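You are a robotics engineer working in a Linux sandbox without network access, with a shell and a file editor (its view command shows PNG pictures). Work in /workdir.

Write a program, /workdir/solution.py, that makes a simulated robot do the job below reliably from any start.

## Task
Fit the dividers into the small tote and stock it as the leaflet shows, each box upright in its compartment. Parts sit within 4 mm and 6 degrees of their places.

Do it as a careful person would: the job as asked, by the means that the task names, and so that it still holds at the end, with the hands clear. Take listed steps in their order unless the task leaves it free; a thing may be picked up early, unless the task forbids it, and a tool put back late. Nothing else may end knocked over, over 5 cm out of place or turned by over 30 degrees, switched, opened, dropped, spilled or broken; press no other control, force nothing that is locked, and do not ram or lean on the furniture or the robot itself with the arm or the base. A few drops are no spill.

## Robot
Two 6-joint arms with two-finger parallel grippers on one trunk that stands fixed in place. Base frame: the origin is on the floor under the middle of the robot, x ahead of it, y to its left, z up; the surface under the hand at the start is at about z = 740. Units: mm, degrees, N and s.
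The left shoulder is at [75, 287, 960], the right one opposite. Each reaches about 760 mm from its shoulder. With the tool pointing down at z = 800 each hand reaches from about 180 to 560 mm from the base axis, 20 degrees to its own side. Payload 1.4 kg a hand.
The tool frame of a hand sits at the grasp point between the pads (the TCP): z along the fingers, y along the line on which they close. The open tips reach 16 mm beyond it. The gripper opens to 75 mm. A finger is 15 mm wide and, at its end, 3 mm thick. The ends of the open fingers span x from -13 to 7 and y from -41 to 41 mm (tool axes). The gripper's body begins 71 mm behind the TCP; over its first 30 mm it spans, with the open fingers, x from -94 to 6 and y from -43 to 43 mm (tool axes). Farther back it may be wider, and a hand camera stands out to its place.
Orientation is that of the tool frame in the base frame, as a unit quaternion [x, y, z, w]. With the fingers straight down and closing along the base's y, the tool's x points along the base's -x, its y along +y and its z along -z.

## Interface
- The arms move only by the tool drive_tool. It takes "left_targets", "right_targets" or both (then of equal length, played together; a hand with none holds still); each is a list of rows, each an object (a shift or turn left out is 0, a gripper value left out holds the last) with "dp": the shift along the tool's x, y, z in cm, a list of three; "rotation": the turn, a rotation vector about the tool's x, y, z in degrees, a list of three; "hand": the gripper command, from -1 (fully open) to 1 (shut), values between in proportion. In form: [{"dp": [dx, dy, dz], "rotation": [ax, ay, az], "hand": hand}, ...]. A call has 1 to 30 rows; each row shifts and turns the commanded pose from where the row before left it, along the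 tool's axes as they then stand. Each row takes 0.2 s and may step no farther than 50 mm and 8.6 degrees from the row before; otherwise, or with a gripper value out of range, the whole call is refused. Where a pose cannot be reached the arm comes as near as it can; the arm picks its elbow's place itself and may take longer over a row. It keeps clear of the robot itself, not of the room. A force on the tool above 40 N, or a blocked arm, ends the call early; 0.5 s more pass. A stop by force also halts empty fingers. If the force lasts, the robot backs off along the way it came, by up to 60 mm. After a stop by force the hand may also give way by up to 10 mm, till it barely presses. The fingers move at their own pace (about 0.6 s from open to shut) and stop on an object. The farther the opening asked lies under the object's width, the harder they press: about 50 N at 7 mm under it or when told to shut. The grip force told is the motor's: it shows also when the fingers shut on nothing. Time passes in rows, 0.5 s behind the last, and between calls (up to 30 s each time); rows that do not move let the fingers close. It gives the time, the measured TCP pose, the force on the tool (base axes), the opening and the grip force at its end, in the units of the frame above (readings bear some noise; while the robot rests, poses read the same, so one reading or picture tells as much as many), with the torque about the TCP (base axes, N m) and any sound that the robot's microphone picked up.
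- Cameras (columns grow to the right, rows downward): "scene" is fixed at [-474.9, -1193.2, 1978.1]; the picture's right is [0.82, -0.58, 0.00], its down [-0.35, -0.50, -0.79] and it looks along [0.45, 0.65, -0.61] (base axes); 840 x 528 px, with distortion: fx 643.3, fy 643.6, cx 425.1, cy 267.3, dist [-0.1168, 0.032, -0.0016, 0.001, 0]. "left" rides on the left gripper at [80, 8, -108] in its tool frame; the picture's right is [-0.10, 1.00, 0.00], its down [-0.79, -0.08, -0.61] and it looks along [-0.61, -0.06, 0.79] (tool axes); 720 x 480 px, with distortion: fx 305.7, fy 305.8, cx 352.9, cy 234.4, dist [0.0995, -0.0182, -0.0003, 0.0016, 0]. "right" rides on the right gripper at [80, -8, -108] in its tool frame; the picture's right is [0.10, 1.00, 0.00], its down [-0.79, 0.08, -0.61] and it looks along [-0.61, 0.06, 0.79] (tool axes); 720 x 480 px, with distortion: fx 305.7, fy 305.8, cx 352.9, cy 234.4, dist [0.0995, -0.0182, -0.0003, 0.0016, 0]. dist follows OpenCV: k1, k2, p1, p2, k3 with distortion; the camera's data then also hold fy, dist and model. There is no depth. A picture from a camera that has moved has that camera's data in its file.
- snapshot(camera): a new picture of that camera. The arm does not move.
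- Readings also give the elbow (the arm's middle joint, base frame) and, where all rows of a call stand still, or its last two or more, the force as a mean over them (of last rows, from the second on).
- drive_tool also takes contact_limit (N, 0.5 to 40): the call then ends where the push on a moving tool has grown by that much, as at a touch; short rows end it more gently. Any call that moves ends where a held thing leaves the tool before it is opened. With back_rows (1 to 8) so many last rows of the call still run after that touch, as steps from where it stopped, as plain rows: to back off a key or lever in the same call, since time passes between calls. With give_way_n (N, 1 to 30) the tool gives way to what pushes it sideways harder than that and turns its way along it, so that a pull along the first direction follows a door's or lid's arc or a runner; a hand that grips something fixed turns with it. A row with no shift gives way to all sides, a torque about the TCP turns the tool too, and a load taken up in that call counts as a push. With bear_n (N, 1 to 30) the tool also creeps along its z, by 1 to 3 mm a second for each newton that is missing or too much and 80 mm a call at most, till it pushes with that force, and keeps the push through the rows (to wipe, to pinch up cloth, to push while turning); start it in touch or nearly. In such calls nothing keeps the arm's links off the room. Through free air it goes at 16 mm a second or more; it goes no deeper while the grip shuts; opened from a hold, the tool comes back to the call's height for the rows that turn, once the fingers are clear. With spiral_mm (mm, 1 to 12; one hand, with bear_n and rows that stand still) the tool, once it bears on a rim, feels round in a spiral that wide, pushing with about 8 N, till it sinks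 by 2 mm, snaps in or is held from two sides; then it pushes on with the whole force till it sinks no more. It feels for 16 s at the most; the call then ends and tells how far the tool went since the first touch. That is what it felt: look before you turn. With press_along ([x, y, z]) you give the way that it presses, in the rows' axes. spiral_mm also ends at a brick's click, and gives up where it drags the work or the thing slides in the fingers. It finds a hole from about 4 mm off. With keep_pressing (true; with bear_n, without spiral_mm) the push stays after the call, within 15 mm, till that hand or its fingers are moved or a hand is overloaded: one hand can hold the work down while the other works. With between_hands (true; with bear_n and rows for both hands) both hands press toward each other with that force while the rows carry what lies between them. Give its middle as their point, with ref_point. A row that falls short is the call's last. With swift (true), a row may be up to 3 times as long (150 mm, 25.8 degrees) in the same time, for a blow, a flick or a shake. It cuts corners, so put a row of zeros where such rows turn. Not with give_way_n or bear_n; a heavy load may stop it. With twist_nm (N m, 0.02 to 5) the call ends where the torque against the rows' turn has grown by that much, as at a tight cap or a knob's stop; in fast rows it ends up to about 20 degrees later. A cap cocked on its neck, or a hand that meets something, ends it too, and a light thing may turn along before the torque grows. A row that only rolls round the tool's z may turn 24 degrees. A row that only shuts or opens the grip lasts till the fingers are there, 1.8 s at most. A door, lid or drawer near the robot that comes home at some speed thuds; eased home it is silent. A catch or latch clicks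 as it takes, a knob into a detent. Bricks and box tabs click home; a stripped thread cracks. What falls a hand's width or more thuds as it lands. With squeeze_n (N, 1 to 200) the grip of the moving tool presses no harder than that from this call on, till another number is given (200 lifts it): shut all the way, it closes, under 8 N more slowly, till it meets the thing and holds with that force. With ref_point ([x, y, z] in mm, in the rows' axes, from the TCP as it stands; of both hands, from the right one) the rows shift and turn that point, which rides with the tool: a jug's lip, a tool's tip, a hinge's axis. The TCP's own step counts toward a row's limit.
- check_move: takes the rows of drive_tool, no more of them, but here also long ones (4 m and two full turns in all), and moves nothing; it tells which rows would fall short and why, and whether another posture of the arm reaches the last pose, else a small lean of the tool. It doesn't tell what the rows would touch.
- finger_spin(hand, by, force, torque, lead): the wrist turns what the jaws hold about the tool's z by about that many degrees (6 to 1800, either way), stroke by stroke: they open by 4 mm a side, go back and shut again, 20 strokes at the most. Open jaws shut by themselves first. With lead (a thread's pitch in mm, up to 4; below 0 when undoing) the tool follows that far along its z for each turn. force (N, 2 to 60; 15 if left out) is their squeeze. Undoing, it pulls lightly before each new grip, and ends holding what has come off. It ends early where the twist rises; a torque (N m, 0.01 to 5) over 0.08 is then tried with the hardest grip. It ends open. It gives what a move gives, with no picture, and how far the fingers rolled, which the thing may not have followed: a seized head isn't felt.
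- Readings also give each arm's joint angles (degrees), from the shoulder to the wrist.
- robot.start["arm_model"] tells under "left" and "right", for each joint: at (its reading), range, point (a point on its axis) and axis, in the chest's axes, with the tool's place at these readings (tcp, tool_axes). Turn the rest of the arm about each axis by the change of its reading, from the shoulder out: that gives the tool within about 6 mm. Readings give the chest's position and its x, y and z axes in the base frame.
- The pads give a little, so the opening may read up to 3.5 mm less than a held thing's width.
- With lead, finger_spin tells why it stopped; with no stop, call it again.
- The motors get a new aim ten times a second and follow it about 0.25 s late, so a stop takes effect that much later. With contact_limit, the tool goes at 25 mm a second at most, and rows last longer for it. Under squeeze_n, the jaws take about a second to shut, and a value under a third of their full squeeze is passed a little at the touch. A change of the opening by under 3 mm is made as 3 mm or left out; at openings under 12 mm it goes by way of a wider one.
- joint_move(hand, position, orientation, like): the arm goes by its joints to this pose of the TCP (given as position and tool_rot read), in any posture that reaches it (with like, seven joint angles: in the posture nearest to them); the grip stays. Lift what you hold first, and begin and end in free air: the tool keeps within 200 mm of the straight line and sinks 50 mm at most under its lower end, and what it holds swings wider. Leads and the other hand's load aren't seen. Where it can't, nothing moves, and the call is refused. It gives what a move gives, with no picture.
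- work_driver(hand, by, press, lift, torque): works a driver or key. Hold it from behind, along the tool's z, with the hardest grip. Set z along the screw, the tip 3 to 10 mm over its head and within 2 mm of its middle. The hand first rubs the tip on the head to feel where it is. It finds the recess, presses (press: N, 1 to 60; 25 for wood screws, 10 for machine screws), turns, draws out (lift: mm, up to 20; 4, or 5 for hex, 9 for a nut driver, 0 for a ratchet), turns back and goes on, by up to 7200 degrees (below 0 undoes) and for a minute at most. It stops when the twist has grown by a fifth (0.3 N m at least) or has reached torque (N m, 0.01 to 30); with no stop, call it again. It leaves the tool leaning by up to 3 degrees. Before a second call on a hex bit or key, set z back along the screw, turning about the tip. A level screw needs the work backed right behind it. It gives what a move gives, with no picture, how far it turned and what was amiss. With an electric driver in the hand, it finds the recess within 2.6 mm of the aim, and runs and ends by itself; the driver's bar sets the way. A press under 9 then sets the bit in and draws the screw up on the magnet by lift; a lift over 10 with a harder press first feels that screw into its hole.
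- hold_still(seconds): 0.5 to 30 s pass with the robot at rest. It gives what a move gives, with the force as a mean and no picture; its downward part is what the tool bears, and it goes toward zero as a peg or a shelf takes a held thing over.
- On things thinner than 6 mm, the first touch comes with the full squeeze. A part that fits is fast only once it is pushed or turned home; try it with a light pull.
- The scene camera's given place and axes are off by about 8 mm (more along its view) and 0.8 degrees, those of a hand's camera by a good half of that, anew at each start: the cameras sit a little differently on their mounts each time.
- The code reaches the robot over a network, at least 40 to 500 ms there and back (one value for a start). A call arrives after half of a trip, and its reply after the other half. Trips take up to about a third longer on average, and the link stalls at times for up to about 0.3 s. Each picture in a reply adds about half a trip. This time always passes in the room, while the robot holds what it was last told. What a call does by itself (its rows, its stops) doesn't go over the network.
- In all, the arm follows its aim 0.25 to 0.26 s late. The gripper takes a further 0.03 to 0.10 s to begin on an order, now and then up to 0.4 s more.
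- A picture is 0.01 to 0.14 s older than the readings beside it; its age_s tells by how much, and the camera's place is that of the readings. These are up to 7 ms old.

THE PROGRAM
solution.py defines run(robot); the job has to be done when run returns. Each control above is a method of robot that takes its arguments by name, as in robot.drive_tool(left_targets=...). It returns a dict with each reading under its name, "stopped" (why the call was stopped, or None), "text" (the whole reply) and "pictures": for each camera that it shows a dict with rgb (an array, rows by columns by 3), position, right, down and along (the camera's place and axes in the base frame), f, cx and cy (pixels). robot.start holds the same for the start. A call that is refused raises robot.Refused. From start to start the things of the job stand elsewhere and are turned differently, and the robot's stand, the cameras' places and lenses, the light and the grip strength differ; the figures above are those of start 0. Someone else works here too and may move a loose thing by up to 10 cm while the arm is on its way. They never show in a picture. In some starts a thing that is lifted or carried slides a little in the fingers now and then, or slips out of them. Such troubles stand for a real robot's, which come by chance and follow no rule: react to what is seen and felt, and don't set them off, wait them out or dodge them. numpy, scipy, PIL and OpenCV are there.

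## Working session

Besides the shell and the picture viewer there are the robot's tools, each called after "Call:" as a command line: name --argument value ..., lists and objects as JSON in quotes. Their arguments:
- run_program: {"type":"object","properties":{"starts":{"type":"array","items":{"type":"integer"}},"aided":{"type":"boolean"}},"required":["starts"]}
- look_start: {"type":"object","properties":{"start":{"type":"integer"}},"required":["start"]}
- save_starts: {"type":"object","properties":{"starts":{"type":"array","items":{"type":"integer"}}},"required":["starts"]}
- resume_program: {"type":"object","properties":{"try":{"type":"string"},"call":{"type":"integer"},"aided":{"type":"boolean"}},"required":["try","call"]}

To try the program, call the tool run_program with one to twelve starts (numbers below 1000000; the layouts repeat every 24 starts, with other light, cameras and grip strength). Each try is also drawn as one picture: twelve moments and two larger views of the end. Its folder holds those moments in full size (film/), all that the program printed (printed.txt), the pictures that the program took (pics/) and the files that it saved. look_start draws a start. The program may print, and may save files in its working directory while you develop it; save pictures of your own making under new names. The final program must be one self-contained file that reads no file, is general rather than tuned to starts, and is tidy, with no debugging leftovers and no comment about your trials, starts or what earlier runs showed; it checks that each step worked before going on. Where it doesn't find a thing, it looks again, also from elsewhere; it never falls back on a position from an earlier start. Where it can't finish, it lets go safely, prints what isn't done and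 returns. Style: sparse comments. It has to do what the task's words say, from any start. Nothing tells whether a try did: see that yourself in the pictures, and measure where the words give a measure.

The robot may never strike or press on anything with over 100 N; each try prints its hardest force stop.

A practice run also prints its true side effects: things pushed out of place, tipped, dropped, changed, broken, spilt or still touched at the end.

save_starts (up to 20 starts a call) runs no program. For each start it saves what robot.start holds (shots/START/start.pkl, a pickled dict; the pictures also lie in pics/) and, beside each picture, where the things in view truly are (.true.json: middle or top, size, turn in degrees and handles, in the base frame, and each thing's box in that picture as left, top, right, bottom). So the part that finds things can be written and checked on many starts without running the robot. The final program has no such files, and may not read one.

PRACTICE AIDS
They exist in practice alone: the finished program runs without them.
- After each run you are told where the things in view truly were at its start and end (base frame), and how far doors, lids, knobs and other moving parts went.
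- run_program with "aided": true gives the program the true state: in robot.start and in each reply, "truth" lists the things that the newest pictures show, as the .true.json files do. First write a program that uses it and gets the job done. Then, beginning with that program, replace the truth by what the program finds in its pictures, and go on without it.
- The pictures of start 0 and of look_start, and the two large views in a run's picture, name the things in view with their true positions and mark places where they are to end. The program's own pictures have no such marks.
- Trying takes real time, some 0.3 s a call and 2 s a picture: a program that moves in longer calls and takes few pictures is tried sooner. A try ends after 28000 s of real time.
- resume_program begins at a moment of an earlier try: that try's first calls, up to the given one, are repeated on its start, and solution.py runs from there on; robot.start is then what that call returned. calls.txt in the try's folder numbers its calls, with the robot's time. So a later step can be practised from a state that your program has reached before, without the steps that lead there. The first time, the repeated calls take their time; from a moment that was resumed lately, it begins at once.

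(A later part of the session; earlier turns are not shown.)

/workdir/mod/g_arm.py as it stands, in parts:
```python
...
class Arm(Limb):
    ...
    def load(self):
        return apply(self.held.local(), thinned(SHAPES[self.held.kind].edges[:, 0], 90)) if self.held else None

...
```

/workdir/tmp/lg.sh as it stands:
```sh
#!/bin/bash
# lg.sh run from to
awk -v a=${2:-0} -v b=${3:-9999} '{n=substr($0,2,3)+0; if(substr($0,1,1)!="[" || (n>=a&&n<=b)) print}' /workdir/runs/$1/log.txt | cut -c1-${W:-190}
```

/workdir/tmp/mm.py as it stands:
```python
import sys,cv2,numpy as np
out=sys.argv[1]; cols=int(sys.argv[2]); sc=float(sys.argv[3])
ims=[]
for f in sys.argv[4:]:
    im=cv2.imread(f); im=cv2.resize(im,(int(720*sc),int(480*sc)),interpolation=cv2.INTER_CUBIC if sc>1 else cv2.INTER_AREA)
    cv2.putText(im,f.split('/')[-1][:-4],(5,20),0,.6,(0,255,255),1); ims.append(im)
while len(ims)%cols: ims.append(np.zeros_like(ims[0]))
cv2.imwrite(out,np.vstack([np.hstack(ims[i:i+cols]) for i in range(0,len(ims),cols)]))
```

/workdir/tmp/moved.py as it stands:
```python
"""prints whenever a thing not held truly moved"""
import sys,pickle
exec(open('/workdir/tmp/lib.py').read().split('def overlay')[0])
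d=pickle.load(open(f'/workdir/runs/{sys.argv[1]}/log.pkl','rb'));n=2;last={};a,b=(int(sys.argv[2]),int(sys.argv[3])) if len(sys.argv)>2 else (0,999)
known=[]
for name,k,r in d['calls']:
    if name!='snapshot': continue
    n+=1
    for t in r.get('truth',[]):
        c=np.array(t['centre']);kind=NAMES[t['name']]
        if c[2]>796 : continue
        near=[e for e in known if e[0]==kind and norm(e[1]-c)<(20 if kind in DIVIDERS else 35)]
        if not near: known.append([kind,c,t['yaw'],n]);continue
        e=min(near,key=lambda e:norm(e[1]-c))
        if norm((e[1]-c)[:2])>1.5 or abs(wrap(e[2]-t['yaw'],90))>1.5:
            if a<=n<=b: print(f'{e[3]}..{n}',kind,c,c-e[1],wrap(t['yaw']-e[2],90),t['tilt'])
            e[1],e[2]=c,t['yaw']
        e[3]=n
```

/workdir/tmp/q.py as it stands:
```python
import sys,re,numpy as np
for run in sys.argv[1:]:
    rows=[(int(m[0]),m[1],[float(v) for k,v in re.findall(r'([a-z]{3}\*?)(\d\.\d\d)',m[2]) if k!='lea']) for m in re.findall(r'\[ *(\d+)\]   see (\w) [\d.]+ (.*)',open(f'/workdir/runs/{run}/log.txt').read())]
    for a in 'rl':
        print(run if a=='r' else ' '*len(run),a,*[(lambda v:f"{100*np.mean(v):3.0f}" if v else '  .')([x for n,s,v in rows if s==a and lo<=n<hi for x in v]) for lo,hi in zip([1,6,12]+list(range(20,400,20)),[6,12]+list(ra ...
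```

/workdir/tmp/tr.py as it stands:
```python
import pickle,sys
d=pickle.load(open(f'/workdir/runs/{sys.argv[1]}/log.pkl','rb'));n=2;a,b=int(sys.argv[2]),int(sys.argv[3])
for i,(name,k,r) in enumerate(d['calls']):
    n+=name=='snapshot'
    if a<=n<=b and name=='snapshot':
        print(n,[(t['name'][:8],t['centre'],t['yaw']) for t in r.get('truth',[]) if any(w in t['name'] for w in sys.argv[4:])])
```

```bash
cd /workdir; python3 tmp/q.py 016_start2 016_start4 016_start9 016_start12 016_start19 015_start3 015_start4 015_start9; python3 tmp/fin.py 016_start2 016_start4 016_start9;  W=200 tmp/lg.sh 016_start2 228 275 | grep -v "try " 
```

```text
016_start2 r  89  77  81  81  82  84  92  88  87  87  87  89  86  85   .   .  90  82  77  72  81  85
           l 100  89  81  71  87  89  89  92  92  89  66  85   .  92  85  86  87   .  63  77   .  74
016_start4 r  93  95  85  88  90  92  91  89  89  94  91  90  89  95  85  87  88  86  87  84  85  80
           l  92  89  89  90  86  93  94  96  87  89  92  92  94   .  79  87  92  89  88  86  87  85
016_start9 r  92  95  89  85  91  92  92  89  89  90  92  92  90  91  87  90  90  86   .   .   .   .
           l  81  77  77  76  77  84  82  88  87  93  82  86  85   .   .   .   .  82   .   .   .   .
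016_start12 r  92  87  89  87  86  89  94  89  89  87  93  89  82  81  85  84   .   .   .   .   .   .
            l  93  93  82  86  72  88  91  93  92  91  89  93  94  79  94  92   .   .   .   .   .   .
016_start19 r  73  24   .  42  52  55  73  71  62  63  65  76  66  61  47  59  77  71  73  67   .   .
            l 100  85  86  87  86  85  84  83  88  91  85  88  88  89  86  87  88  89   .   .   .   .
015_start3 r  92  91  85  84  83  88  92  90  90  83  89  90  88  90  87  86   .   .   .   .   .   .
           l  85  88   .  89  92  91  93  93  95  94   .  90   .   .   .  93   .   .   .   .   .   .
015_start4 r  90  91  87  88  93  91  92  87  80   .   .   .   .   .   .   .   .   .   .   .   .   .
           l  93  90  92  96  96  95  92  82  85   .   .   .   .   .   .   .   .   .   .   .   .   .
015_start9 r  94  90  90  86  89  88  88  89  91   .   .   .   .   .   .   .   .   .   .   .   .   .
           l  81  88  86  80  80  79  81  81  80   .   .   .   .   .   .   .   .   .   .   .   .   .
016_start2 RETRY15 MISHAP6 CORRECT8 forget4 REFUSED0 SOUND0 
   lo -1,-1(-0.1,-0.2) lo -0,-0(0.4,1.1) sh -1,-1(0.1,-0.4) sh 0,-1(0.7,0.4) sh -0,-0(0.2,0.2) bl 2,-1(2.3,-0.3) bl 2,-0(6.9,0.6) pi -2,-2(0.3,-0.1) re -6,-3(?) or 0,-1(0.0,-0.7) pu -1,-0(0.3,0.3) re -1,2(0.5,2.1) or ?(?) pu ?(?) gr ?(?) gr ?(?)
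016_start4 RETRY8 MISHAP5 CORRECT14 forget1 REFUSED0 SOUND1 
   lo -0,1(0.6,-1.2) lo -0,1(0.2,-0.5) sh -1,0(0.6,-1.4) sh -1,1(7.7,-0.5) sh -0,1(0.5,-0.4) bl 1,1(1.3,-0.1) bl -3,3(-1.3,1.4) pi -1,0(0.7,-1.2) re -2,2(-0.3,0.5) or 0,-0(0.8,-1.2) pu -1,-0(0.0,-1.3) re -3,4(-1.7,0.8) or -0,1(-0.0,0.1) pu 1,1(0.9,-1.2) gr ?(-0.1,0.5) gr -1,4(0.2,0.8)
016_start9 RETRY9 MISHAP2 CORRECT2 forget0 REFUSED0 SOUND0 
   lo 0,-1(0.7,0.4) lo -0,-0(0.4,0.3) sh -0,-1(0.5,-0.1) sh -0,-1(0.1,-0.3) sh 0,-1(0.6,-0.2) bl 0,-1(0.6,0.6) bl -1,-0(0.2,0.1) pi -1,-1(-0.1,0.1) re -1,-1(0.4,-0.2) or -1,-0(-0.1,0.2) pu -0,-0(0.3,0.6) re -2,-1(-0.5,-0.5) or -0,1(-0.3,0.8) pu -2,0(-0.9,1.0) gr ?(-0.0,-0.4) gr -1,-0(-0.4,0.2)
[228]   see r 0.4 red0.96 lea1.00 sho0.81 sho1.00 lon0.80 pin0.93 tot0.72
[228] SET [-0.42  0.83 -0.41 -0.01 -0.01  0.01]
[228] MOVE blue left 2.83 [  0.     0.    41.99   0.   150.     0.  ] [299.15  -1.16 788.     0.     0.   -10.03] [589.29 118.04 792.52] False
[229]   see l 1.5 pur0.64 gre0.88 ora0.76 gre0.99 red0.97 lea0.96 sho0.99 sho1.00 lon0.99 lon0.93 sho1.00 blu1.00 ora0.88 pin0.75 tot1.00
[229]         review purple 0.64 0.55 42 0.64 0.55 [-0.  0. -0. -0.  0. -0.] False
[229]         review purple 0.64 0.55 42 0.64 0.55 [-0.  0. -0. -0.  0. -0.] False
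[229]         review long 0.58 0.58 91 0.99 1.0 [ 0.  -0.   1.1 -0.1 -0.1 -0. ] True
[230]   see l 1.2 pur0.73 gre0.87 ora1.00 gre0.97 red0.92 lea0.95 sho0.99 sho1.00 lon0.97 lon0.93 sho1.00 blu0.97 ora0.93 pin0.92 tot0.99
[231]   see l 0.5 pur0.89 gre0.85 gre1.00 red0.94 lea1.00 sho1.00 sho1.00 lon0.94 lon0.94 blu0.90 ora0.93 tot0.96
[231] steer 0.52 [-1.32 -0.8  -1.31  0.06 -0.01  0.2 ]
[231] grip 50.6
[232]   see l 1.4 pur0.76 gre0.86 ora0.93 gre0.98 lea1.00 sho0.99 lon0.98 lon0.99 sho1.00 blu*0.98 ora1.00 pin1.00 tot0.98
[232] hold 50.5 [  0.14  -0.06  43.4   -0.04 149.58   0.01]
[233]   see l 0.6 red0.93 lea1.00 sho0.93 blu*1.00 pin0.80 tot0.85
[233] hold 50.5 [  0.11  -0.01  43.46  -0.11 149.55   0.  ]
[234]   see l 0.7 red0.76 lea1.00 sho0.94 sho0.79 blu*0.98 pin0.97 tot0.81
[234]         review red 0.76 0.33 37 0.78 0.33 [0.1 0.  0.  0.  0.  0.1] False
[234]         review red 0.76 0.33 37 0.78 0.33 [0.1 0.  0.  0.  0.  0.2] False
[234] steer 0.31 [-0.65  0.46 -0.69  0.07  0.46  0.09]
[235]   see l 0.7 red0.78 lea1.00 sho0.84 sho0.92 lon0.89 sho1.00 blu*1.00 pin0.96 tot0.74
[235] steer 0.49 [ 0.04  0.3   2.23 -0.11  0.11 -0.  ]
[236]   see l 0.7 red0.95 lea1.00 sho0.84 lon0.96 sho1.00 blu*0.97 pin0.93 tot0.70
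[236]         review short 0.84 0.33 50 0.82 0.25 [-0.   0.1 -0.5 -0.1  0.2 -0.1] False
[236] steer 1.7 [-2.89 -0.62 -3.23  0.24 -0.2  -0.04]
[237]   see l 0.4 red0.95 lea1.00 sho0.82 lon0.94 sho1.00 blu*0.94 pin0.90 tot0.72
[237]         review short 0.82 0.25 49 0.82 0.25 [-0.1  0.1 -0.5 -0.1  0.2 -0.1] False
[237] steer 0.91 [-1.78 -0.26 -1.6   0.15 -0.16  0.07]
[237] down [-1.25  0.38 -1.39  0.08  0.28  0.12]
[238]   see l 0.4 red0.79 lea1.00 sho0.76 sho1.00 lon0.96 sho1.00 blu1.00 pin0.90 tot0.70
[238] SET [-1.37  1.13 -1.01  0.07  0.05  0.48]
[238] MOVE blue left 2.25 [  0.     0.    41.99   0.   150.     0.  ] [369.5  381.65 788.05   0.03   0.02  53.88] [596.14 192.17 792.54] False
[239]   see l 0.5 red0.82 lea1.00 blu0.99
[240]   see l 0.2 red0.86 lea1.00 blu1.00
[241]   see l 0.6 red0.91 lea1.00 blu0.99
[241] steer 0.43 [-1.3   0.07  0.01  0.11  0.1  -0.06]
[241] grip 50.5
[242]   see l 0.4 red0.76 lea1.00 blu*1.00
[242] hold 50.5 [  1.67  -0.23  42.15  -0.12 150.33  -0.05]
[243]   see l 0.8 lea0.98 sho0.00 blu*0.96 blu0.98 pin0.96 tot0.74
[243] hold 50.5 [  1.08  -0.15  42.04  -0.18 149.54  -0.18]
[244]   see l 2.5 lea1.00 sho0.86 blu*1.00 lon0.89 blu0.80 pin0.90 tot0.60
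[244]         review tote 0.6 0.58 30 0.55 0.56 [ 0. -0.  0.  0.  0. -0.] False
[244]         review tote 0.6 0.58 30 0.55 0.56 [ 0.  0.  0.  0.  0. -0.] False
[244]         review blue 0.8 0.31 56 0.8 0.31 [ 0.1 -0.   0.   0.   0.  -0. ] False
[244]         review blue 0.8 0.31 56 0.82 0.38 [ 0.1 -0.   0.   0.   0.   0. ] False
[244] steer 0.82 [ 1.72 -0.66  1.85 -0.05  0.38  0.16]
[245]   see l 1.6 lea1.00 sho1.00 blu*1.00 lon0.94 sho1.00 blu0.84 pin0.83 tot0.55
[245]         review tote 0.55 0.57 33 0.53 0.57 [ 0. -0.  0.  0.  0. -0.] False
[245]         review tote 0.55 0.57 33 0.53 0.57 [ 0. -0.  0.  0.  0. -0.] False
[245] steer 0.49 [ 0.24 -0.78 -1.53  0.04  0.24  0.23]
[246]   see l 2.0 lea1.00 sho1.00 blu*0.97 lon0.96 blu0.75 pin0.94 tot0.60
[246]         review tote 0.6 0.6 42 0.57 0.57 [-0.  0.  0.  0.  0. -0.] False
[246]         review tote 0.6 0.6 42 0.57 0.57 [-0.  0.  0.  0.  0. -0.] False
[246] steer 0.92 [-2.05  0.13 -1.15  0.02 -0.01 -0.08]
[246] down [ 0.88  0.49  1.03 -0.01 -0.29  0.05]
[247]   see l 1.8 lea1.00 sho1.00 blu1.00 lon0.97 blu0.79 pin0.82 tot0.63
[247]         review tote 0.63 0.57 41 0.63 0.57 [ 0.  -0.1  0.   0.   0.   0. ] False
[247]         review tote 0.63 0.57 41 0.63 0.57 [ 0. -0.  0.  0.  0.  0.] False
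[247] SET [ 1.89  0.59 -1.04  0.13  0.05  0.21]
[247] MOVE orange left 8.82 [  0.     0.    37.59 106.02 106.02 -35.47] [ 480.15 -119.25  784.      0.      0.     15.56] [530.55 198.23 788.47] False
[248]   see l 0.6 pur0.76 gre0.83 pur0.92 ora0.99 gre0.79 red0.62 ora0.97 tot0.74
[248]         review purple 0.76 0.18 37 0.76 0.18 [-0.  0. -0. -0.  0. -0.] False
[248]         review purple 0.76 0.18 37 0.76 0.18 [-0.  0. -0. -0.  0. -0.] False
[249]   see l 0.6 pur0.79 gre0.89 pur0.88 ora0.98 gre0.77 red1.00 ora0.90 tot0.91
[249]         review purple 0.79 0.22 34 0.79 0.22 [ 0.2 -0.   0.   0.   0.   0.3] False
[249]         review purple 0.79 0.22 34 0.76 0.11 [ 0.3 -0.1  0.   0.   0.   0.1] False
[250]   see l 0.7 pur0.88 gre0.83 pur0.86 ora0.99 gre0.75 red0.58 lon0.92 ora0.67 tot0.85
[250] steer 0.29 [-0.87 -0.32 -0.   -0.11  0.08  0.13]
[250] grip 51.3
[251]   see l 0.3 pur0.85 gre0.88 pur0.85 gre0.98 ora*0.96
[251] hold 51.3 [  0.1   -0.12  38.06   0.12 142.85   0.22]
[252]   see l 2.1 gre0.75 pur0.00 red1.00 lea0.96 sho0.86 blu0.98 sho0.86 blu0.98 ora*0.98 pin1.00 tot0.86
[252] hold 51.3 [  0.7   -0.15  38.31   0.1  143.5    0.28]
[253]   see l 1.2 gre0.89 pur1.00 lea1.00 sho0.93 blu0.88 lon0.96 sho0.79 blu0.96 ora*0.98 pin1.00 tot0.89
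[253] steer 1.24 [ 0.96 -0.66  3.9   0.38  0.17 -0.21]
[254]   see l 2.3 gre0.92 pur0.87 lea1.00 sho0.96 blu0.90 lon1.00 sho0.90 blu0.98 ora*1.00 pin1.00 tot0.95
[254] steer 0.93 [-1.24  0.09  1.48 -0.01  0.03 -0.  ]
[255]   see l 1.8 gre0.95 pur0.00 gre0.85 lea1.00 sho0.84 blu0.78 lon0.97 sho0.88 blu0.94 ora*0.93 pin1.00 tot0.72
[255] steer 0.77 [-1.15 -0.69  1.34 -0.16 -0.4   0.02]
[256]   see l 1.5 gre0.86 gre0.64 lea1.00 sho0.97 blu0.78 lon1.00 lon0.91 blu1.00 ora*0.96 tot0.62
[256]         review tote 0.62 0.45 167 0.67 0.53 [ 0.   0.2  0.   0.   0.  -0. ] False
[256]         review tote 0.62 0.45 167 0.66 0.52 [ 0.   0.2  0.   0.   0.  -0. ] False
[256] steer 1.37 [-3.23 -0.12 -1.86 -0.27  0.22  0.24]
[257]   see l 3.0 gre0.95 gre0.93 lea1.00 sho0.94 blu0.74 sho0.00 lon1.00 lon0.93 blu0.94 ora*0.93 tot0.61
[257]         review tote 0.61 0.45 166 0.63 0.47 [-0.   0.3  0.   0.   0.  -0. ] False
[257]         review tote 0.61 0.45 166 0.64 0.49 [-0.   0.2  0.   0.   0.  -0. ] False
[257] steer 1.6 [-2.61 -0.72  0.22 -0.01  0.15  0.28]
[258]   see l 1.7 gre0.94 gre0.93 lea0.96 sho0.31 blu0.12 sho1.00 lon0.97 lon1.00 blu0.12 ora*0.92 tot0.82
[258]         review blue 0.12 0.0 50 0.12 0.0 [ 0. -0. -0. -0.  0. -0.] False
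[258]         review blue 0.12 0.0 50 0.12 0.0 [ 0. -0. -0. -0.  0. -0.] False
[258]         review long 0.3 0.28 37 1.0 1.0 [ 0.  -1.   2.2  0.8 -0.2 -0. ] True
[258] steer 1.69 [-0.31 -1.27  3.72  0.19  0.18 -0.06]
[258] down [ 0.77 -0.87  0.17 -0.05 -0.13 -0.19]
[259]   see l 1.2 gre0.87 pur0.96 ora0.94 gre0.81 red0.94 lea1.00 sho0.83 blu0.84 sho0.98 lon1.00 lon0.95 sho0.98 blu0.93 ora0.91 pin0.97 tot0.77
[259]         review green 0.81 0.33 31 0.83 0.38 [1.1 0.5 0.  0.  0.  0.5] False
[259]         review green 0.81 0.33 31 0.83 0.38 [1.7 0.7 0.  0.  0.  1.5] False
[259]         review blue 0.58 0.38 69 0.84 0.62 [ 0.5 -0.2  0.   0.   0.  -0.2] True
[259] SET [ 0.79  0.11 -0.74  0.02 -0.24  0.35]
[260]   see l 3.4 ora0.40 lea1.00 sho0.81 blu0.89 sho0.50 lon0.96 lon0.88 sho0.88 blu0.80 ora0.92 pin0.89 tot0.63
[260]         review tote 0.63 0.55 203 0.63 0.55 [-0. -0.  0.  0.  0. -0.] False
[260]         review tote 0.63 0.55 203 0.63 0.55 [-0. -0.  0.  0.  0. -0.] False
[260]         review short 0.81 0.0 86 0.81 0.0 [-0.   0.   0.   0.1 -0.1 -0.1] False
[260] CORRECT blue 2.82 [ 2.94  0.17 -1.08 -0.26  0.03 -0.2 ]
[261]   see l 1.2 lea0.96 sho1.00 blu0.92 lon0.89 blu0.75 ora1.00 pin0.84 tot0.61
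[261]         review tote 0.61 0.48 41 0.59 0.45 [ 0. -0.  0.  0.  0.  0.] False
[261]         review tote 0.61 0.48 41 0.59 0.45 [ 0. -0.  0.  0.  0.  0.] False
[262]   see l 1.1 lea1.00 blu1.00 lon0.90 blu0.76 ora1.00 pin0.86 tot0.62
[262]         review tote 0.62 0.52 42 0.6 0.48 [-0.  0.  0.  0.  0. -0.] False
[262]         review tote 0.62 0.52 42 0.6 0.48 [-0.  0.  0.  0.  0. -0.] False
[263]   see l 1.2 lea0.96 blu0.95 lon0.96 blu0.70 ora0.96 pin0.88 tot0.49
[263]         review tote 0.49 0.47 37 0.46 0.44 [-0. -0.  0.  0.  0. -0.] False
[263]         review tote 0.49 0.47 37 0.49 0.47 [-0. -0.  0.  0.  0. -0.] False
[263] steer 0.16 [-0.48  0.2  -0.26 -0.08  0.2   0.08]
[263] grip 50.5
[264]   see l 1.7 lea1.00 blu*1.00 lon0.94 blu0.83 ora0.97 pin0.95 tot0.54
[264]         review tote 0.54 0.54 39 0.54 0.54 [-0. -0.  0.  0.  0. -0.] False
[264]         review tote 0.54 0.54 39 0.54 0.54 [-0. -0.  0.  0.  0. -0.] False
[264] steer 1.67 [ 3.08  0.46  2.76 -0.02  1.33  0.23]
[265]   see l 1.6 lea1.00 blu*0.91 lon0.91 blu0.84 ora1.00 pin0.94 tot0.53
[265]         review tote 0.52 0.52 40 0.52 0.52 [-0. -0.  0.  0.  0. -0.] False
[265]         review tote 0.52 0.52 40 0.52 0.52 [-0. -0.  0.  0.  0. -0.] False
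[265] steer 0.67 [ 0.34 -0.17  1.76  0.03  0.33 -0.02]
[265] down [ 1.57 -0.6   3.17 -0.03 -0.34  0.02]
[266]   see l 0.4 lea1.00 sho1.00 blu0.95 lon0.89 blu0.78 ora1.00 pin0.83 tot0.68
[266] SET [ 4.5  -0.38 -0.78  0.07  0.14  0.23]
[267]   see l 1.3 lea1.00 sho0.86 blu0.82 lon0.97 lon0.98 sho0.07 blu0.84 ora0.85 tot0.60
[267]         review tote 0.6 0.53 60 0.49 0.43 [-0.  -0.1  0.   0.   0.  -0. ] False
[267]         review tote 0.6 0.53 60 0.49 0.43 [-0.  -0.1  0.   0.   0.  -0. ] False
[267] CORRECT blue 2.33 [ 5.05 -0.45 -0.99  0.11  0.04  0.18]
[268]   see l 0.8 lea1.00 sho1.00 blu0.96 lon0.87 blu0.76 ora1.00 pin0.85 tot0.68
[269]   see l 1.4 lea0.99 blu0.96 lon0.94 blu0.82 ora1.00 pin0.91 tot0.63
[269]         review tote 0.63 0.55 41 0.63 0.55 [ 0. -0.  0.  0.  0.  0.] False
[269]         review tote 0.63 0.55 41 0.63 0.55 [ 0. -0.  0.  0.  0.  0.] False
[270]   see l 2.1 lea0.94 blu0.90 lon0.93 blu0.75 ora1.00 pin0.93 tot0.49
[270]         review tote 0.49 0.47 37 0.49 0.47 [-0. -0.  0.  0.  0. -0.] False
[270]         review tote 0.49 0.47 37 0.49 0.47 [-0. -0.  0.  0.  0. -0.] False
[270] steer 0.16 [ 0.49  0.11  0.2  -0.11  0.19  0.06]
[270] grip 50.5
[271]   see l 1.2 lea1.00 blu*1.00 lon0.94 blu0.84 ora0.97 pin0.95 tot0.54
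[271]         review tote 0.54 0.54 39 0.54 0.54 [-0. -0.  0.  0.  0. -0.] False
[271]         review tote 0.54 0.54 39 0.54 0.54 [-0. -0.  0.  0.  0.  0.] False
[271] steer 2.01 [ 3.44  0.03  2.55 -0.04  1.35  0.24]
[272]   see l 1.5 lea1.00 blu*0.96 lon0.93 blu0.78 ora0.96 pin0.90 tot0.52
[272]         review tote 0.52 0.52 42 0.52 0.52 [-0. -0.  0.  0.  0. -0.] False
[272]         review tote 0.52 0.52 42 0.52 0.52 [ 0. -0.  0.  0.  0.  0.] False
[272] steer 1.67 [-2.76 -0.7  -3.21  0.09 -0.09  0.05]
[273]   see l 1.2 lea1.00 blu*1.00 lon0.94 blu0.85 ora0.96 pin0.95 tot0.54
[273]         review tote 0.54 0.54 41 0.54 0.54 [ 0. -0.  0.  0.  0.  0.] False
[273]         review tote 0.54 0.54 41 0.54 0.54 [ 0. -0.  0.  0.  0.  0.] False
[273] steer 1.0 [-1.82 -0.72 -1.84  0.08 -0.21  0.21]
[273] down [-0.22 -0.46  0.85 -0.19 -0.22 -0.05]
[274]   see l 1.3 lea1.00 sho0.93 blu0.91 lon0.95 sho0.92 blu0.78 ora1.00 pin0.80 tot0.64
[274]         review tote 0.64 0.52 42 0.64 0.52 [ 0.  -0.1  0.   0.   0.   0. ] False
[274]         review tote 0.64 0.52 42 0.64 0.52 [ 0.  -0.1  0.   0.   0.   0. ] False
[274] SET [ 1.56 -0.38 -0.73  0.08  0.17  0.1 ]
[274] MOVE purple left 6.3 [  0.     0.    36.59 106.02 106.02 -35.47] [ 294.7  -252.84  782.96   -0.05    0.06   30.17] [523.59 124.3  787.45] False
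[275]   see l 0.6 pur1.00 gre0.84 pur0.92 ora0.97 gre1.00
```

```bash
cd /workdir; python3 tmp/tr.py 016_start2 236 275 tote candle | cut -c1-200 | awk 'NR%2==1'; python3 tmp/moved.py 016_start2 | tail -30
```

```text
236 [('small to', [528.0, 96.0, 775.0], -95.0), ('candle b', [597.0, 126.0, 802.0], -95.0), ('candle b', [378.0, 392.0, 788.0], 147.0)]
238 [('small to', [528.0, 96.0, 775.0], -95.0), ('candle b', [595.0, 128.0, 792.0], -95.0), ('candle b', [378.0, 392.0, 788.0], 147.0)]
240 [('small to', [528.0, 96.0, 775.0], -95.0), ('candle b', [595.0, 128.0, 792.0], -95.0), ('candle b', [378.0, 392.0, 788.0], 147.0)]
242 [('small to', [528.0, 96.0, 775.0], -95.0), ('candle b', [595.0, 128.0, 792.0], -95.0), ('candle b', [376.0, 392.0, 896.0], 147.0)]
244 [('small to', [528.0, 96.0, 775.0], -95.0), ('candle b', [595.0, 128.0, 792.0], -95.0), ('candle b', [601.0, 201.0, 864.0], 85.0)]
246 [('small to', [528.0, 96.0, 775.0], -95.0), ('candle b', [595.0, 128.0, 792.0], -95.0), ('candle b', [604.0, 201.0, 800.0], 85.0)]
248 [('small to', [528.0, 96.0, 775.0], -95.0), ('candle b', [595.0, 128.0, 792.0], -95.0), ('candle b', [605.0, 201.0, 792.0], 85.0)]
250 [('small to', [528.0, 96.0, 775.0], -95.0), ('candle b', [595.0, 128.0, 792.0], -95.0), ('candle b', [605.0, 201.0, 792.0], 85.0)]
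252 [('small to', [528.0, 96.0, 775.0], -95.0), ('candle b', [595.0, 128.0, 792.0], -95.0), ('candle b', [605.0, 201.0, 792.0], 85.0)]
254 [('small to', [528.0, 96.0, 775.0], -95.0), ('candle b', [595.0, 128.0, 792.0], -95.0), ('candle b', [605.0, 201.0, 792.0], 85.0)]
256 [('small to', [528.0, 96.0, 775.0], -95.0), ('candle b', [595.0, 128.0, 792.0], -95.0), ('candle b', [605.0, 201.0, 792.0], 85.0)]
258 [('small to', [528.0, 96.0, 775.0], -95.0), ('candle b', [595.0, 128.0, 792.0], -95.0), ('candle b', [605.0, 201.0, 792.0], 85.0)]
260 [('small to', [528.0, 96.0, 775.0], -95.0), ('candle b', [595.0, 128.0, 792.0], -95.0), ('candle b', [605.0, 201.0, 792.0], 85.0)]
262 [('small to', [528.0, 96.0, 775.0], -95.0), ('candle b', [595.0, 128.0, 792.0], -95.0), ('candle b', [605.0, 201.0, 792.0], 85.0)]
264 [('small to', [528.0, 96.0, 775.0], -95.0), ('candle b', [595.0, 128.0, 792.0], -95.0), ('candle b', [601.0, 202.0, 794.0], 85.0)]
266 [('small to', [528.0, 96.0, 775.0], -95.0), ('candle b', [595.0, 128.0, 792.0], -95.0), ('candle b', [607.0, 200.0, 792.0], 85.0)]
268 [('small to', [528.0, 96.0, 775.0], -95.0), ('candle b', [595.0, 128.0, 792.0], -95.0), ('candle b', [607.0, 200.0, 792.0], 85.0)]
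270 [('small to', [528.0, 96.0, 775.0], -95.0), ('candle b', [595.0, 128.0, 792.0], -95.0), ('candle b', [607.0, 200.0, 792.0], 85.0)]
272 [('small to', [528.0, 96.0, 775.0], -95.0), ('candle b', [595.0, 128.0, 792.0], -95.0), ('candle b', [603.0, 200.0, 802.0], 85.0)]
274 [('small to', [528.0, 96.0, 775.0], -95.0), ('candle b', [595.0, 128.0, 792.0], -95.0), ('candle b', [604.0, 201.0, 792.0], 85.0)]
431..432 red [527. -10. 790.] [2. 1. 0.] 1.0 0
433..434 tote [530.  97. 775.] [2. 1. 0.] 0.0 0
434..435 red [523. -11. 790.] [-4. -1.  0.] -1.0 1
436..437 blue [606. 202. 792.] [2. 1. 0.] 0.0 0
436..437 red [527.  -8. 790.] [4. 3. 0.] 1.0 0
438..439 blue [596. 130. 792.] [1. 2. 0.] 1.0 0
440..441 red [523. -10. 790.] [-4. -2.  0.] -1.0 1
388..447 red [328.   6. 790.] [-2.  0.  4.] 44.0 0
457..458 purple [533. 134. 787.] [2. 0. 0.] 0.0 0
457..458 red [527.  -9. 790.] [4. 1. 0.] 1.0 1
458..459 long [498.  99. 774.] [2. 0. 0.] 1.0 0
464..465 short [525.  23. 774.] [2. 1. 0.] 0.0 0
464..465 orange [539. 207. 788.] [2. 1. 0.] 1.0 0
465..466 purple [474. 212. 787.] [2. 0. 0.] 1.0 0
467..468 red [525.  -9. 790.] [-2.  0.  0.] -1.0 1
469..470 red [528.  -9. 791.] [3. 0. 1.] 2.0 2
473..474 red [526.  -9. 790.] [-2.  0. -1.] 0.0 0
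455..479 red [346. -11. 793.] [ 18. -17.   3.] -22.0 1
487..488 blue [597. 132. 794.] [1. 2. 2.] 0.0 0
488..489 blue [599. 130. 796.] [ 2. -2.  2.] 0.0 0
489..490 blue [601. 129. 792.] [ 2. -1. -4.] 0.0 0
494..495 blue [597. 130. 796.] [-4.  1.  4.] 0.0 1
495..497 blue [601. 130. 792.] [ 4.  0. -4.] 0.0 0
357..507 red [585. -18. 795.] [3. 2. 5.] 1.0 1
509..510 red [590. -18. 790.] [ 5.  0. -5.] 0.0 0
514..515 red [517. -14. 791.] [-9. -5.  1.] 0.0 1
515..516 red [519. -14. 794.] [2. 0. 3.] 0.0 0
517..518 red [522. -11. 790.] [ 3.  3. -4.] -1.0 0
522..523 red [584. -20. 790.] [-6. -2.  0.] 0.0 0
524..525 red [583. -18. 794.] [-1.  2.  4.] 0.0 1
```

```bash
cd /workdir; W=210 tmp/lg.sh 016_start2 304 332 | grep -v "try " | grep -v "False$"; W=210 tmp/lg.sh 016_start2 38 48 | grep -v "try "
```

```text
[304]   see r 0.3 gre0.90 ora*0.81 gre0.89 lon0.71 tot0.99
[304] steer 0.17 [ 0.23 -0.18  0.01 -0.04  0.03  0.22]
[304] down [ 0.66  0.38  0.29  0.16 -0.21 -0.14]
[305]   see r 0.5 red0.82 gre0.93 pur0.74 ora0.92 gre0.86 red0.79 sho1.00 lon0.90 lon0.92 pin0.94 tot0.97
[305] SET [-0.06 -0.27  0.    0.    0.   -0.72]
[306]   see r 1.3 red0.71 pur0.84 gre0.96 pur0.91 ora0.73 gre0.59 red0.68 lea0.86 sho0.36 blu0.43 lon0.95 sho0.66 blu0.51 ora0.74 pin0.51 tot0.82
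[307]   see r 0.9 red0.81 pur1.00 gre0.93 pur0.78 ora0.89 gre0.62 red1.00 lea1.00 blu0.21 blu0.26 pin0.42 tot0.88
[308]   see r 0.6 gre1.00 pur0.93 ora0.87 gre0.76 tot0.73
[308]         review tote 0.54 0.54 41 0.73 0.73 [-19.7   0.    0.    0.    0.   -0.3] True
[308] steer 0.38 [ 1.15  0.6  -0.92 -0.38 -0.13  0.24]
[308] grip 50.5
[309]   see r 0.9 pur0.79 gre1.00 pur*0.97 ora0.99 gre0.95 lea0.82 sho0.19 sho0.76 lon0.71 sho0.88 ora0.21 tot0.80
[309]         review tote 0.73 0.12 120 0.8 0.84 [-1.2 -8.3  0.   0.   0.   0.9] True
[309]         review short 0.59 0.59 32 0.88 0.88 [-0.   0.   0.3 -0.   0.  -0. ] True
[309] hold 50.5 [ -1.49  -0.11  33.74   0.35 121.46   0.47]
[309] RETRY the purple box cannot be brought to its place in this hold
[310]   see r 0.5 pur0.71 gre1.00 pur*0.97 ora0.95 gre0.88 lea0.97 sho0.31 sho0.84 lon0.84 sho0.93 ora0.61 tot0.82
[310] hold 50.5 [ -1.49  -0.17  33.7    0.41 121.55   0.54]
[310] RETRY the purple box cannot be brought to its place in this hold
[311]   see r 0.5 pur0.71 gre1.00 pur*0.97 ora0.98 gre0.95 lea0.97 sho0.15 sho0.84 lon0.86 sho0.97 ora0.39 tot0.84
[311] hold 50.5 [ -1.54  -0.2   33.75   0.45 121.42   0.56]
[311] RETRY the purple box cannot be brought to its place in this hold
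[311] MISHAP the purple box cannot be brought to its place in this hold
[312]   see r 0.5 pur0.74 gre1.00 pur*0.97 ora0.98 gre0.93 lea1.00 sho0.19 sho0.74 lon0.78 sho0.93 ora0.39 tot0.83
[312] hold 50.5 [ -1.66  -0.21  33.77   0.45 121.29   0.54]
[313]   see r 0.2 gre1.00 pur*0.94
[313] hold 50.5 [ -1.45  -0.18  33.84   0.45 121.45   0.5 ]
[314]   see r 0.2 gre0.91 pur*0.97
[314] steer 1.01 [ 2.57 -0.33 -1.13 -0.16  0.26  0.13]
[315]   see r 0.2 gre0.92 pur*0.97
[315] steer 1.07 [ 2.34 -1.18 -0.68  0.01  0.16 -0.38]
[316]   see r 0.3 gre0.97 pur*0.97
[316] steer 0.62 [ 1.25 -0.45 -1.09 -0.04  0.06 -0.11]
[317]   see r 0.2 gre0.87 pur*1.00
[317] steer 0.39 [ 1.25  0.14 -0.51  0.01 -0.13  0.07]
[318]   see r 0.2 gre0.84 pur*0.97
[318] steer 2.35 [ 1.67 -2.5  -0.98  0.21 -0.13 -0.03]
[319]   see r 0.2 gre0.86 pur*0.97
[319] steer 1.55 [ 1.49 -1.52 -0.62  0.15 -0.01 -0.03]
[320]   see r 0.2 gre0.87 pur*0.97
[320] steer 0.78 [ 1.37 -0.22 -0.71 -0.   -0.05  0.04]
[320] down [ 2.54 -0.76  1.32 -0.29 -0.82 -0.23]
[321]   see r 0.3 gre0.75 pur0.98
[321] SET [ 0.77  2.61  0.    0.    0.   -0.56]
[322]   see r 0.3 gre0.87 pur0.95 ora1.00 gre0.06
[323]   see l 0.4 gre0.97 pur0.91
[324]   see l 0.3 gre0.98 pur0.95
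[325]   see l 0.4 gre0.85 pur0.80
[325] steer 1.02 [-0.7  -1.84  0.8  -0.04  0.02  0.05]
[326]   see l 0.2 gre0.94 pur0.84
[326] steer 1.13 [-3.4  -1.99 -0.25  0.12 -0.14  0.18]
[327]   see l 0.2 gre0.94 pur0.80
[327] steer 0.66 [-1.97 -0.29  0.32  0.03  0.07  0.16]
[327] grip 50.6
[328]   see l 0.3 gre0.00 pur*0.91
[328] hold 50.5 [  1.41  -0.05  35.97   0.19 128.81   0.27]
[329]   see l 2.9 red0.93 pur*0.94 red0.50 lea1.00 blu0.48 sho0.00 lon0.98 lon0.23 ora0.20 pin0.26 tot0.04
[329]         review red 0.25 0.09 63 0.93 0.81 [63.4  8.6  0.   0.   0.  -0. ] True
[329]         review leaflet 0.44 0.0 125 1.0 1.0 [ 0.   1.9  0.   0.   0.  -0.3] True
[329]         review long 0.48 0.48 48 0.98 0.98 [ 0.  -0.1  1.2 -0.1 -0.2 -0. ] True
[329] hold 50.5 [  1.43  -0.05  35.96   0.19 128.81   0.27]
[330]   see l 3.3 red0.95 pur*0.88 red0.97 lea1.00 sho0.17 blu0.41 sho0.15 lon0.66 pin0.79 tot0.27 lon0.61
[330]         forget orange [536. 268. 788.] 0.3
[330] steer 2.33 [ 1.5  -5.16 -0.43 -0.1   0.58  0.57]
[331]   see l 2.2 red0.95 pur*0.91 red0.97 lea1.00 sho0.04 blu0.35 sho0.07 lon0.66 pin0.73 lon0.72 tot0.25
[331] steer 0.36 [0.87 0.03 0.66 0.03 0.4  0.34]
[332]   see l 2.3 red0.89 pur*0.93 red0.89 lea1.00 sho0.98 blu0.33 sho0.26 lon0.63 pin0.74 lon0.20 tot0.21
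[332]         review short 0.08 0.08 39 0.98 0.98 [-0.4  1.8  4.5 -1.4 -0.  -0.1] True
[332] steer 0.96 [-1.42 -2.33 -0.31 -0.27  0.22 -0.25]
[ 38]   see r 1.0 tot0.95 lon0.84 lon*0.74 pur0.77 blu0.86 gre0.84 ora0.82 ora0.85 pin0.62 gre1.00 red0.98 sho0.68 sho0.82 lea1.00 sho0.70
[ 39]   see l 1.5 blu0.68 tot0.62 lon0.66 lon*0.98 lea1.00
[ 39]         review tote 0.62 0.61 154 0.62 0.61 [ 0. -0.  0.  0. -0.  0.] False
[ 39]         review tote 0.62 0.61 154 0.62 0.61 [ 0. -0.  0.  0. -0.  0.] False
[ 39] level 4 [ 0.59 -0.15  1.96  0.61  0.51  4.51]
[ 40]   see r 0.7 tot0.97 lon0.81 lon*0.96 pur0.77 blu0.87 gre0.84 ora0.82 ora0.72 pin0.56 gre1.00 red1.00 sho0.64 sho0.73 lea1.00 sho0.63
[ 41]   see l 1.9 blu0.86 tot0.69 lon0.74 lon*0.98 lea1.00
[ 41]         review long 0.53 0.46 45 0.53 0.46 [-0. -0.  0.  0.  0.  0.] False
[ 41]         review long 0.53 0.46 45 0.74 0.73 [  2.8 -33.2   0.    0.    0.   13.4] True
[ 41] steer 0.88 [-1.57  0.4   2.49  0.22  0.26 -0.  ]
[ 41] ends (36, 0, 0) [ 0.39  0.4  -3.51  0.39  0.01 -2.19]
[ 42]   see r 2.2 tot0.97 lon0.07 lon*0.98 pur0.77 blu0.86 gre0.84 ora0.81 ora0.85 pin0.56 gre1.00 red1.00 sho0.61 sho0.70 lea1.00 sho0.67
[ 42]         review long 0.07 0.06 109 0.07 0.06 [ 0. -0.  0.  0.  0.  0.] False
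[ 42]         review long 0.07 0.06 109 0.07 0.06 [ 0. -0.  0.  0.  0.  0.] False
[ 43]   see l 0.8 tot0.77 lon*1.00 lea1.00
[ 43] steer 0.14 [-0.63  0.25 -0.36  0.06  0.14 -0.05]
[ 43] ends (12, 0, 0) [ 0.57  0.39 -0.23  0.57  0.03  0.51]
[ 44]   see r 1.5 tot0.95 lon*0.91 pur0.79 blu0.86 gre0.84 ora0.79 ora0.88 pin0.38 gre1.00 red1.00 sho0.64 sho0.73 lea1.00 sho0.70
[ 44]         review long 0.06 0.05 108 0.06 0.05 [ 0. -0.  0.  0.  0.  0.] False
[ 44]         review long 0.06 0.05 108 0.06 0.05 [ 0. -0.  0.  0.  0.  0.] False
[ 44]         forget long [366. 164. 776.] 0.06
[ 45]   see l 1.6 tot0.77 lon*0.98 lea1.00
[ 45] steer 0.27 [ 0.21  0.29 -0.41  0.11  0.18 -0.  ]
[ 45] ends (-2, 0, 0) [-0.23  0.29  0.01 -0.23  0.09  0.93]
[ 45] home [-0.23  0.29 -1.99 -0.23  0.09 -1.07]
[ 46]   see l 1.9 blu0.48 tot0.73 lon0.96 lea1.00
[ 47]   see r 1.9 tot0.97 lon0.97 pur0.77 blu0.90 gre0.84 ora0.82 ora0.93 pin0.75 gre0.99 red1.00 sho0.68 sho0.85 lea1.00 sho0.63
[ 47]         new long [553.  85. 774.] 0.96 0.96 171.0 0.98 1.11 True
[ 47] SEATED [-0.2  -0.04 -0.89 -0.2   0.01 -0.22]
[ 48]   see r 2.1 tot0.96 lon0.96 blu0.87 ora0.79 ora0.62 pin0.90 gre0.75 red1.00 sho0.72 sho0.73 lea1.00 sho0.67
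[ 48]         review pink 0.61 0.1 31 0.9 0.82 [ 6.4 -2.5  0.   0.   0.  -1.1] True
[ 48]         new long [552.  86. 774.] 0.96 0.96 164.0 0.98 0.87 True
```

```bash
cd /workdir; cat tmp/pic.py; python3 tmp/pic.py 016_start2 1.0 2 263 260 312 314
```

```text
import pickle,sys,cv2,numpy as np
# pic.py run scale cols n[:x0,y0,x1,y1] ...
d=pickle.load(open(f'/workdir/runs/{sys.argv[1]}/log.pkl','rb'));sc=float(sys.argv[2]);cols=int(sys.argv[3])
pics={};n=2
for name,k,r in d['calls']:
    if name=='snapshot': n+=1;pics[n]=r['pictures'][k['camera']]['rgb']
ims=[]
for a in sys.argv[4:]:
    n,*c=a.split(':');im=pics[int(n)]
    if c: x0,y0,x1,y1=map(int,c[0].split(','));im=im[y0:y1,x0:x1]
    im=cv2.resize(((im/255.)**.75*255).astype(np.uint8),None,fx=sc,fy=sc,interpolation=cv2.INTER_CUBIC if sc>1 else cv2.INTER_AREA);cv2.putText(im,n,(5,20),0,.6,(255,255,0),1);ims.append(im)
while len(ims)%cols: ims.append(ims[0]*0)
cv2.imwrite('/workdir/tmp/a.png',np.vstack([np.hstack(ims[i:i+cols]) for i in range(0,len(ims),cols)])[...,::-1])
```

```bash
cd /workdir; python3 tmp/mm.py tmp/a.png 2 1.0 runs/016_start2/v263.jpg runs/016_start2/v260.jpg runs/016_start2/v308.jpg runs/016_start2/v041.jpg
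```

```text
(no output)
```

View /workdir/tmp/a.png

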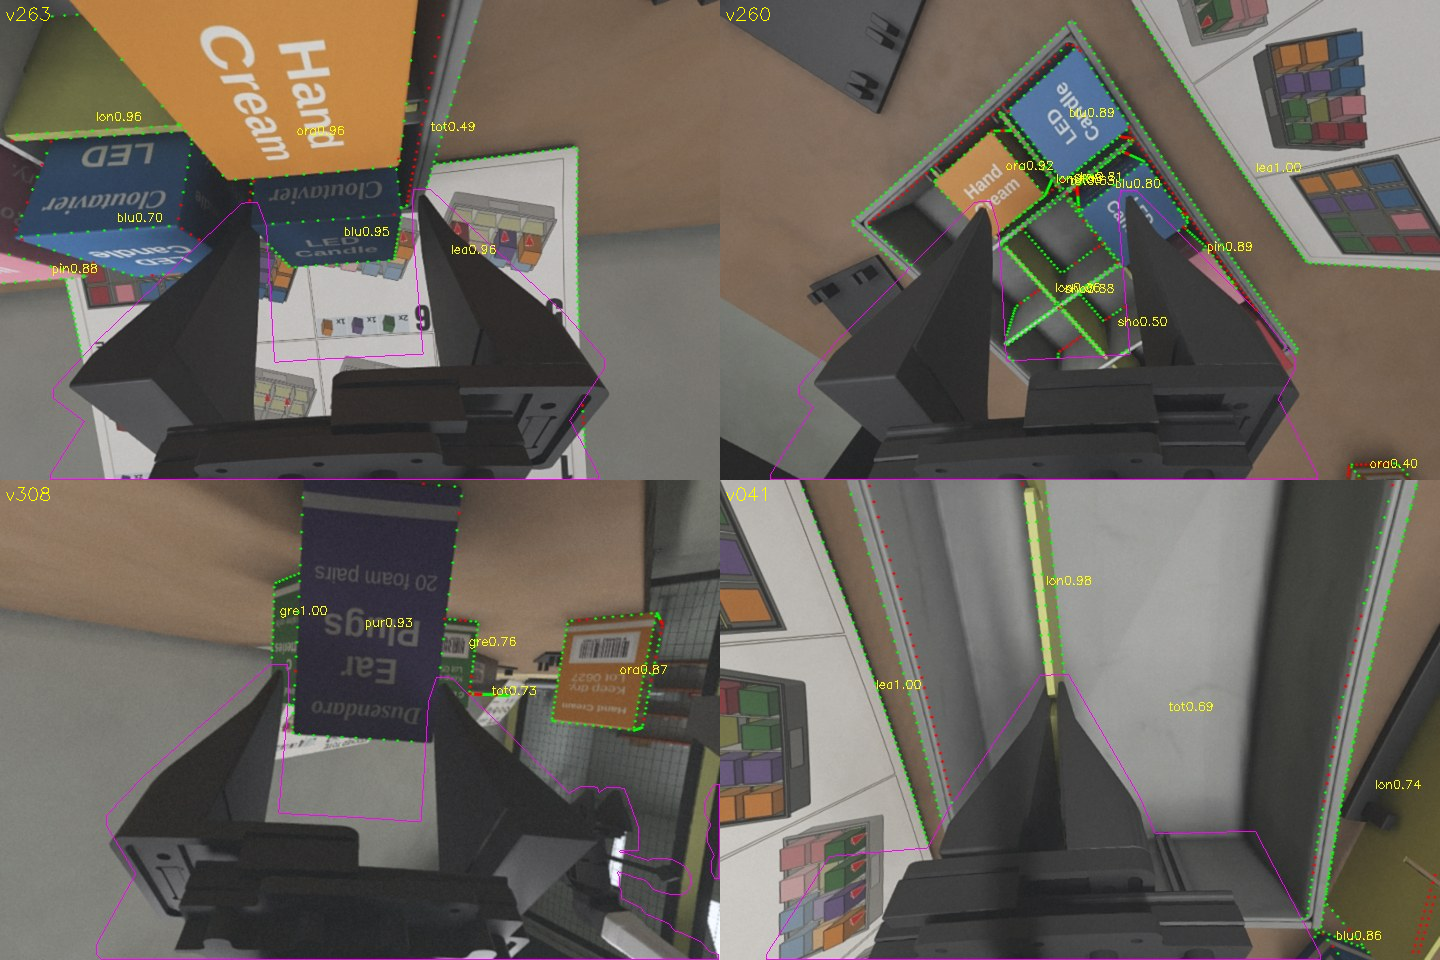

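```bash
cd /workdir; python3 - <<'E'
import cv2,numpy as np,pickle
d=pickle.load(open('runs/016_start2/log.pkl','rb'))
pics={};n=2
for name,k,r in d['calls']:
    if name=='snapshot': n+=1;pics[n]=r['pictures'][k['camera']]['rgb']
out=[]
for n,(x,y) in [(41,(110,0)),(41,(590,0)),(263,(370,0)),(260,(290,10)),(260,(130,150)),(41,(520,350))]:
    a=pics[n][y:y+120,x:x+120];b=cv2.imread(f'runs/016_start2/v{n:03d}.jpg')[y:y+120,x:x+120,::-1]
    a=((a/255.)**.75*255).astype(np.uint8)
    out.append(np.hstack([cv2.resize(i,None,fx=3,fy=3,interpolation=cv2.INTER_CUBIC) for i in (a,b)]))
cv2.imwrite('tmp/a.png',np.vstack([np.hstack(out[i:i+2]) for i in (0,2,4)])[...,::-1])
E
```

```text
(no output)
```

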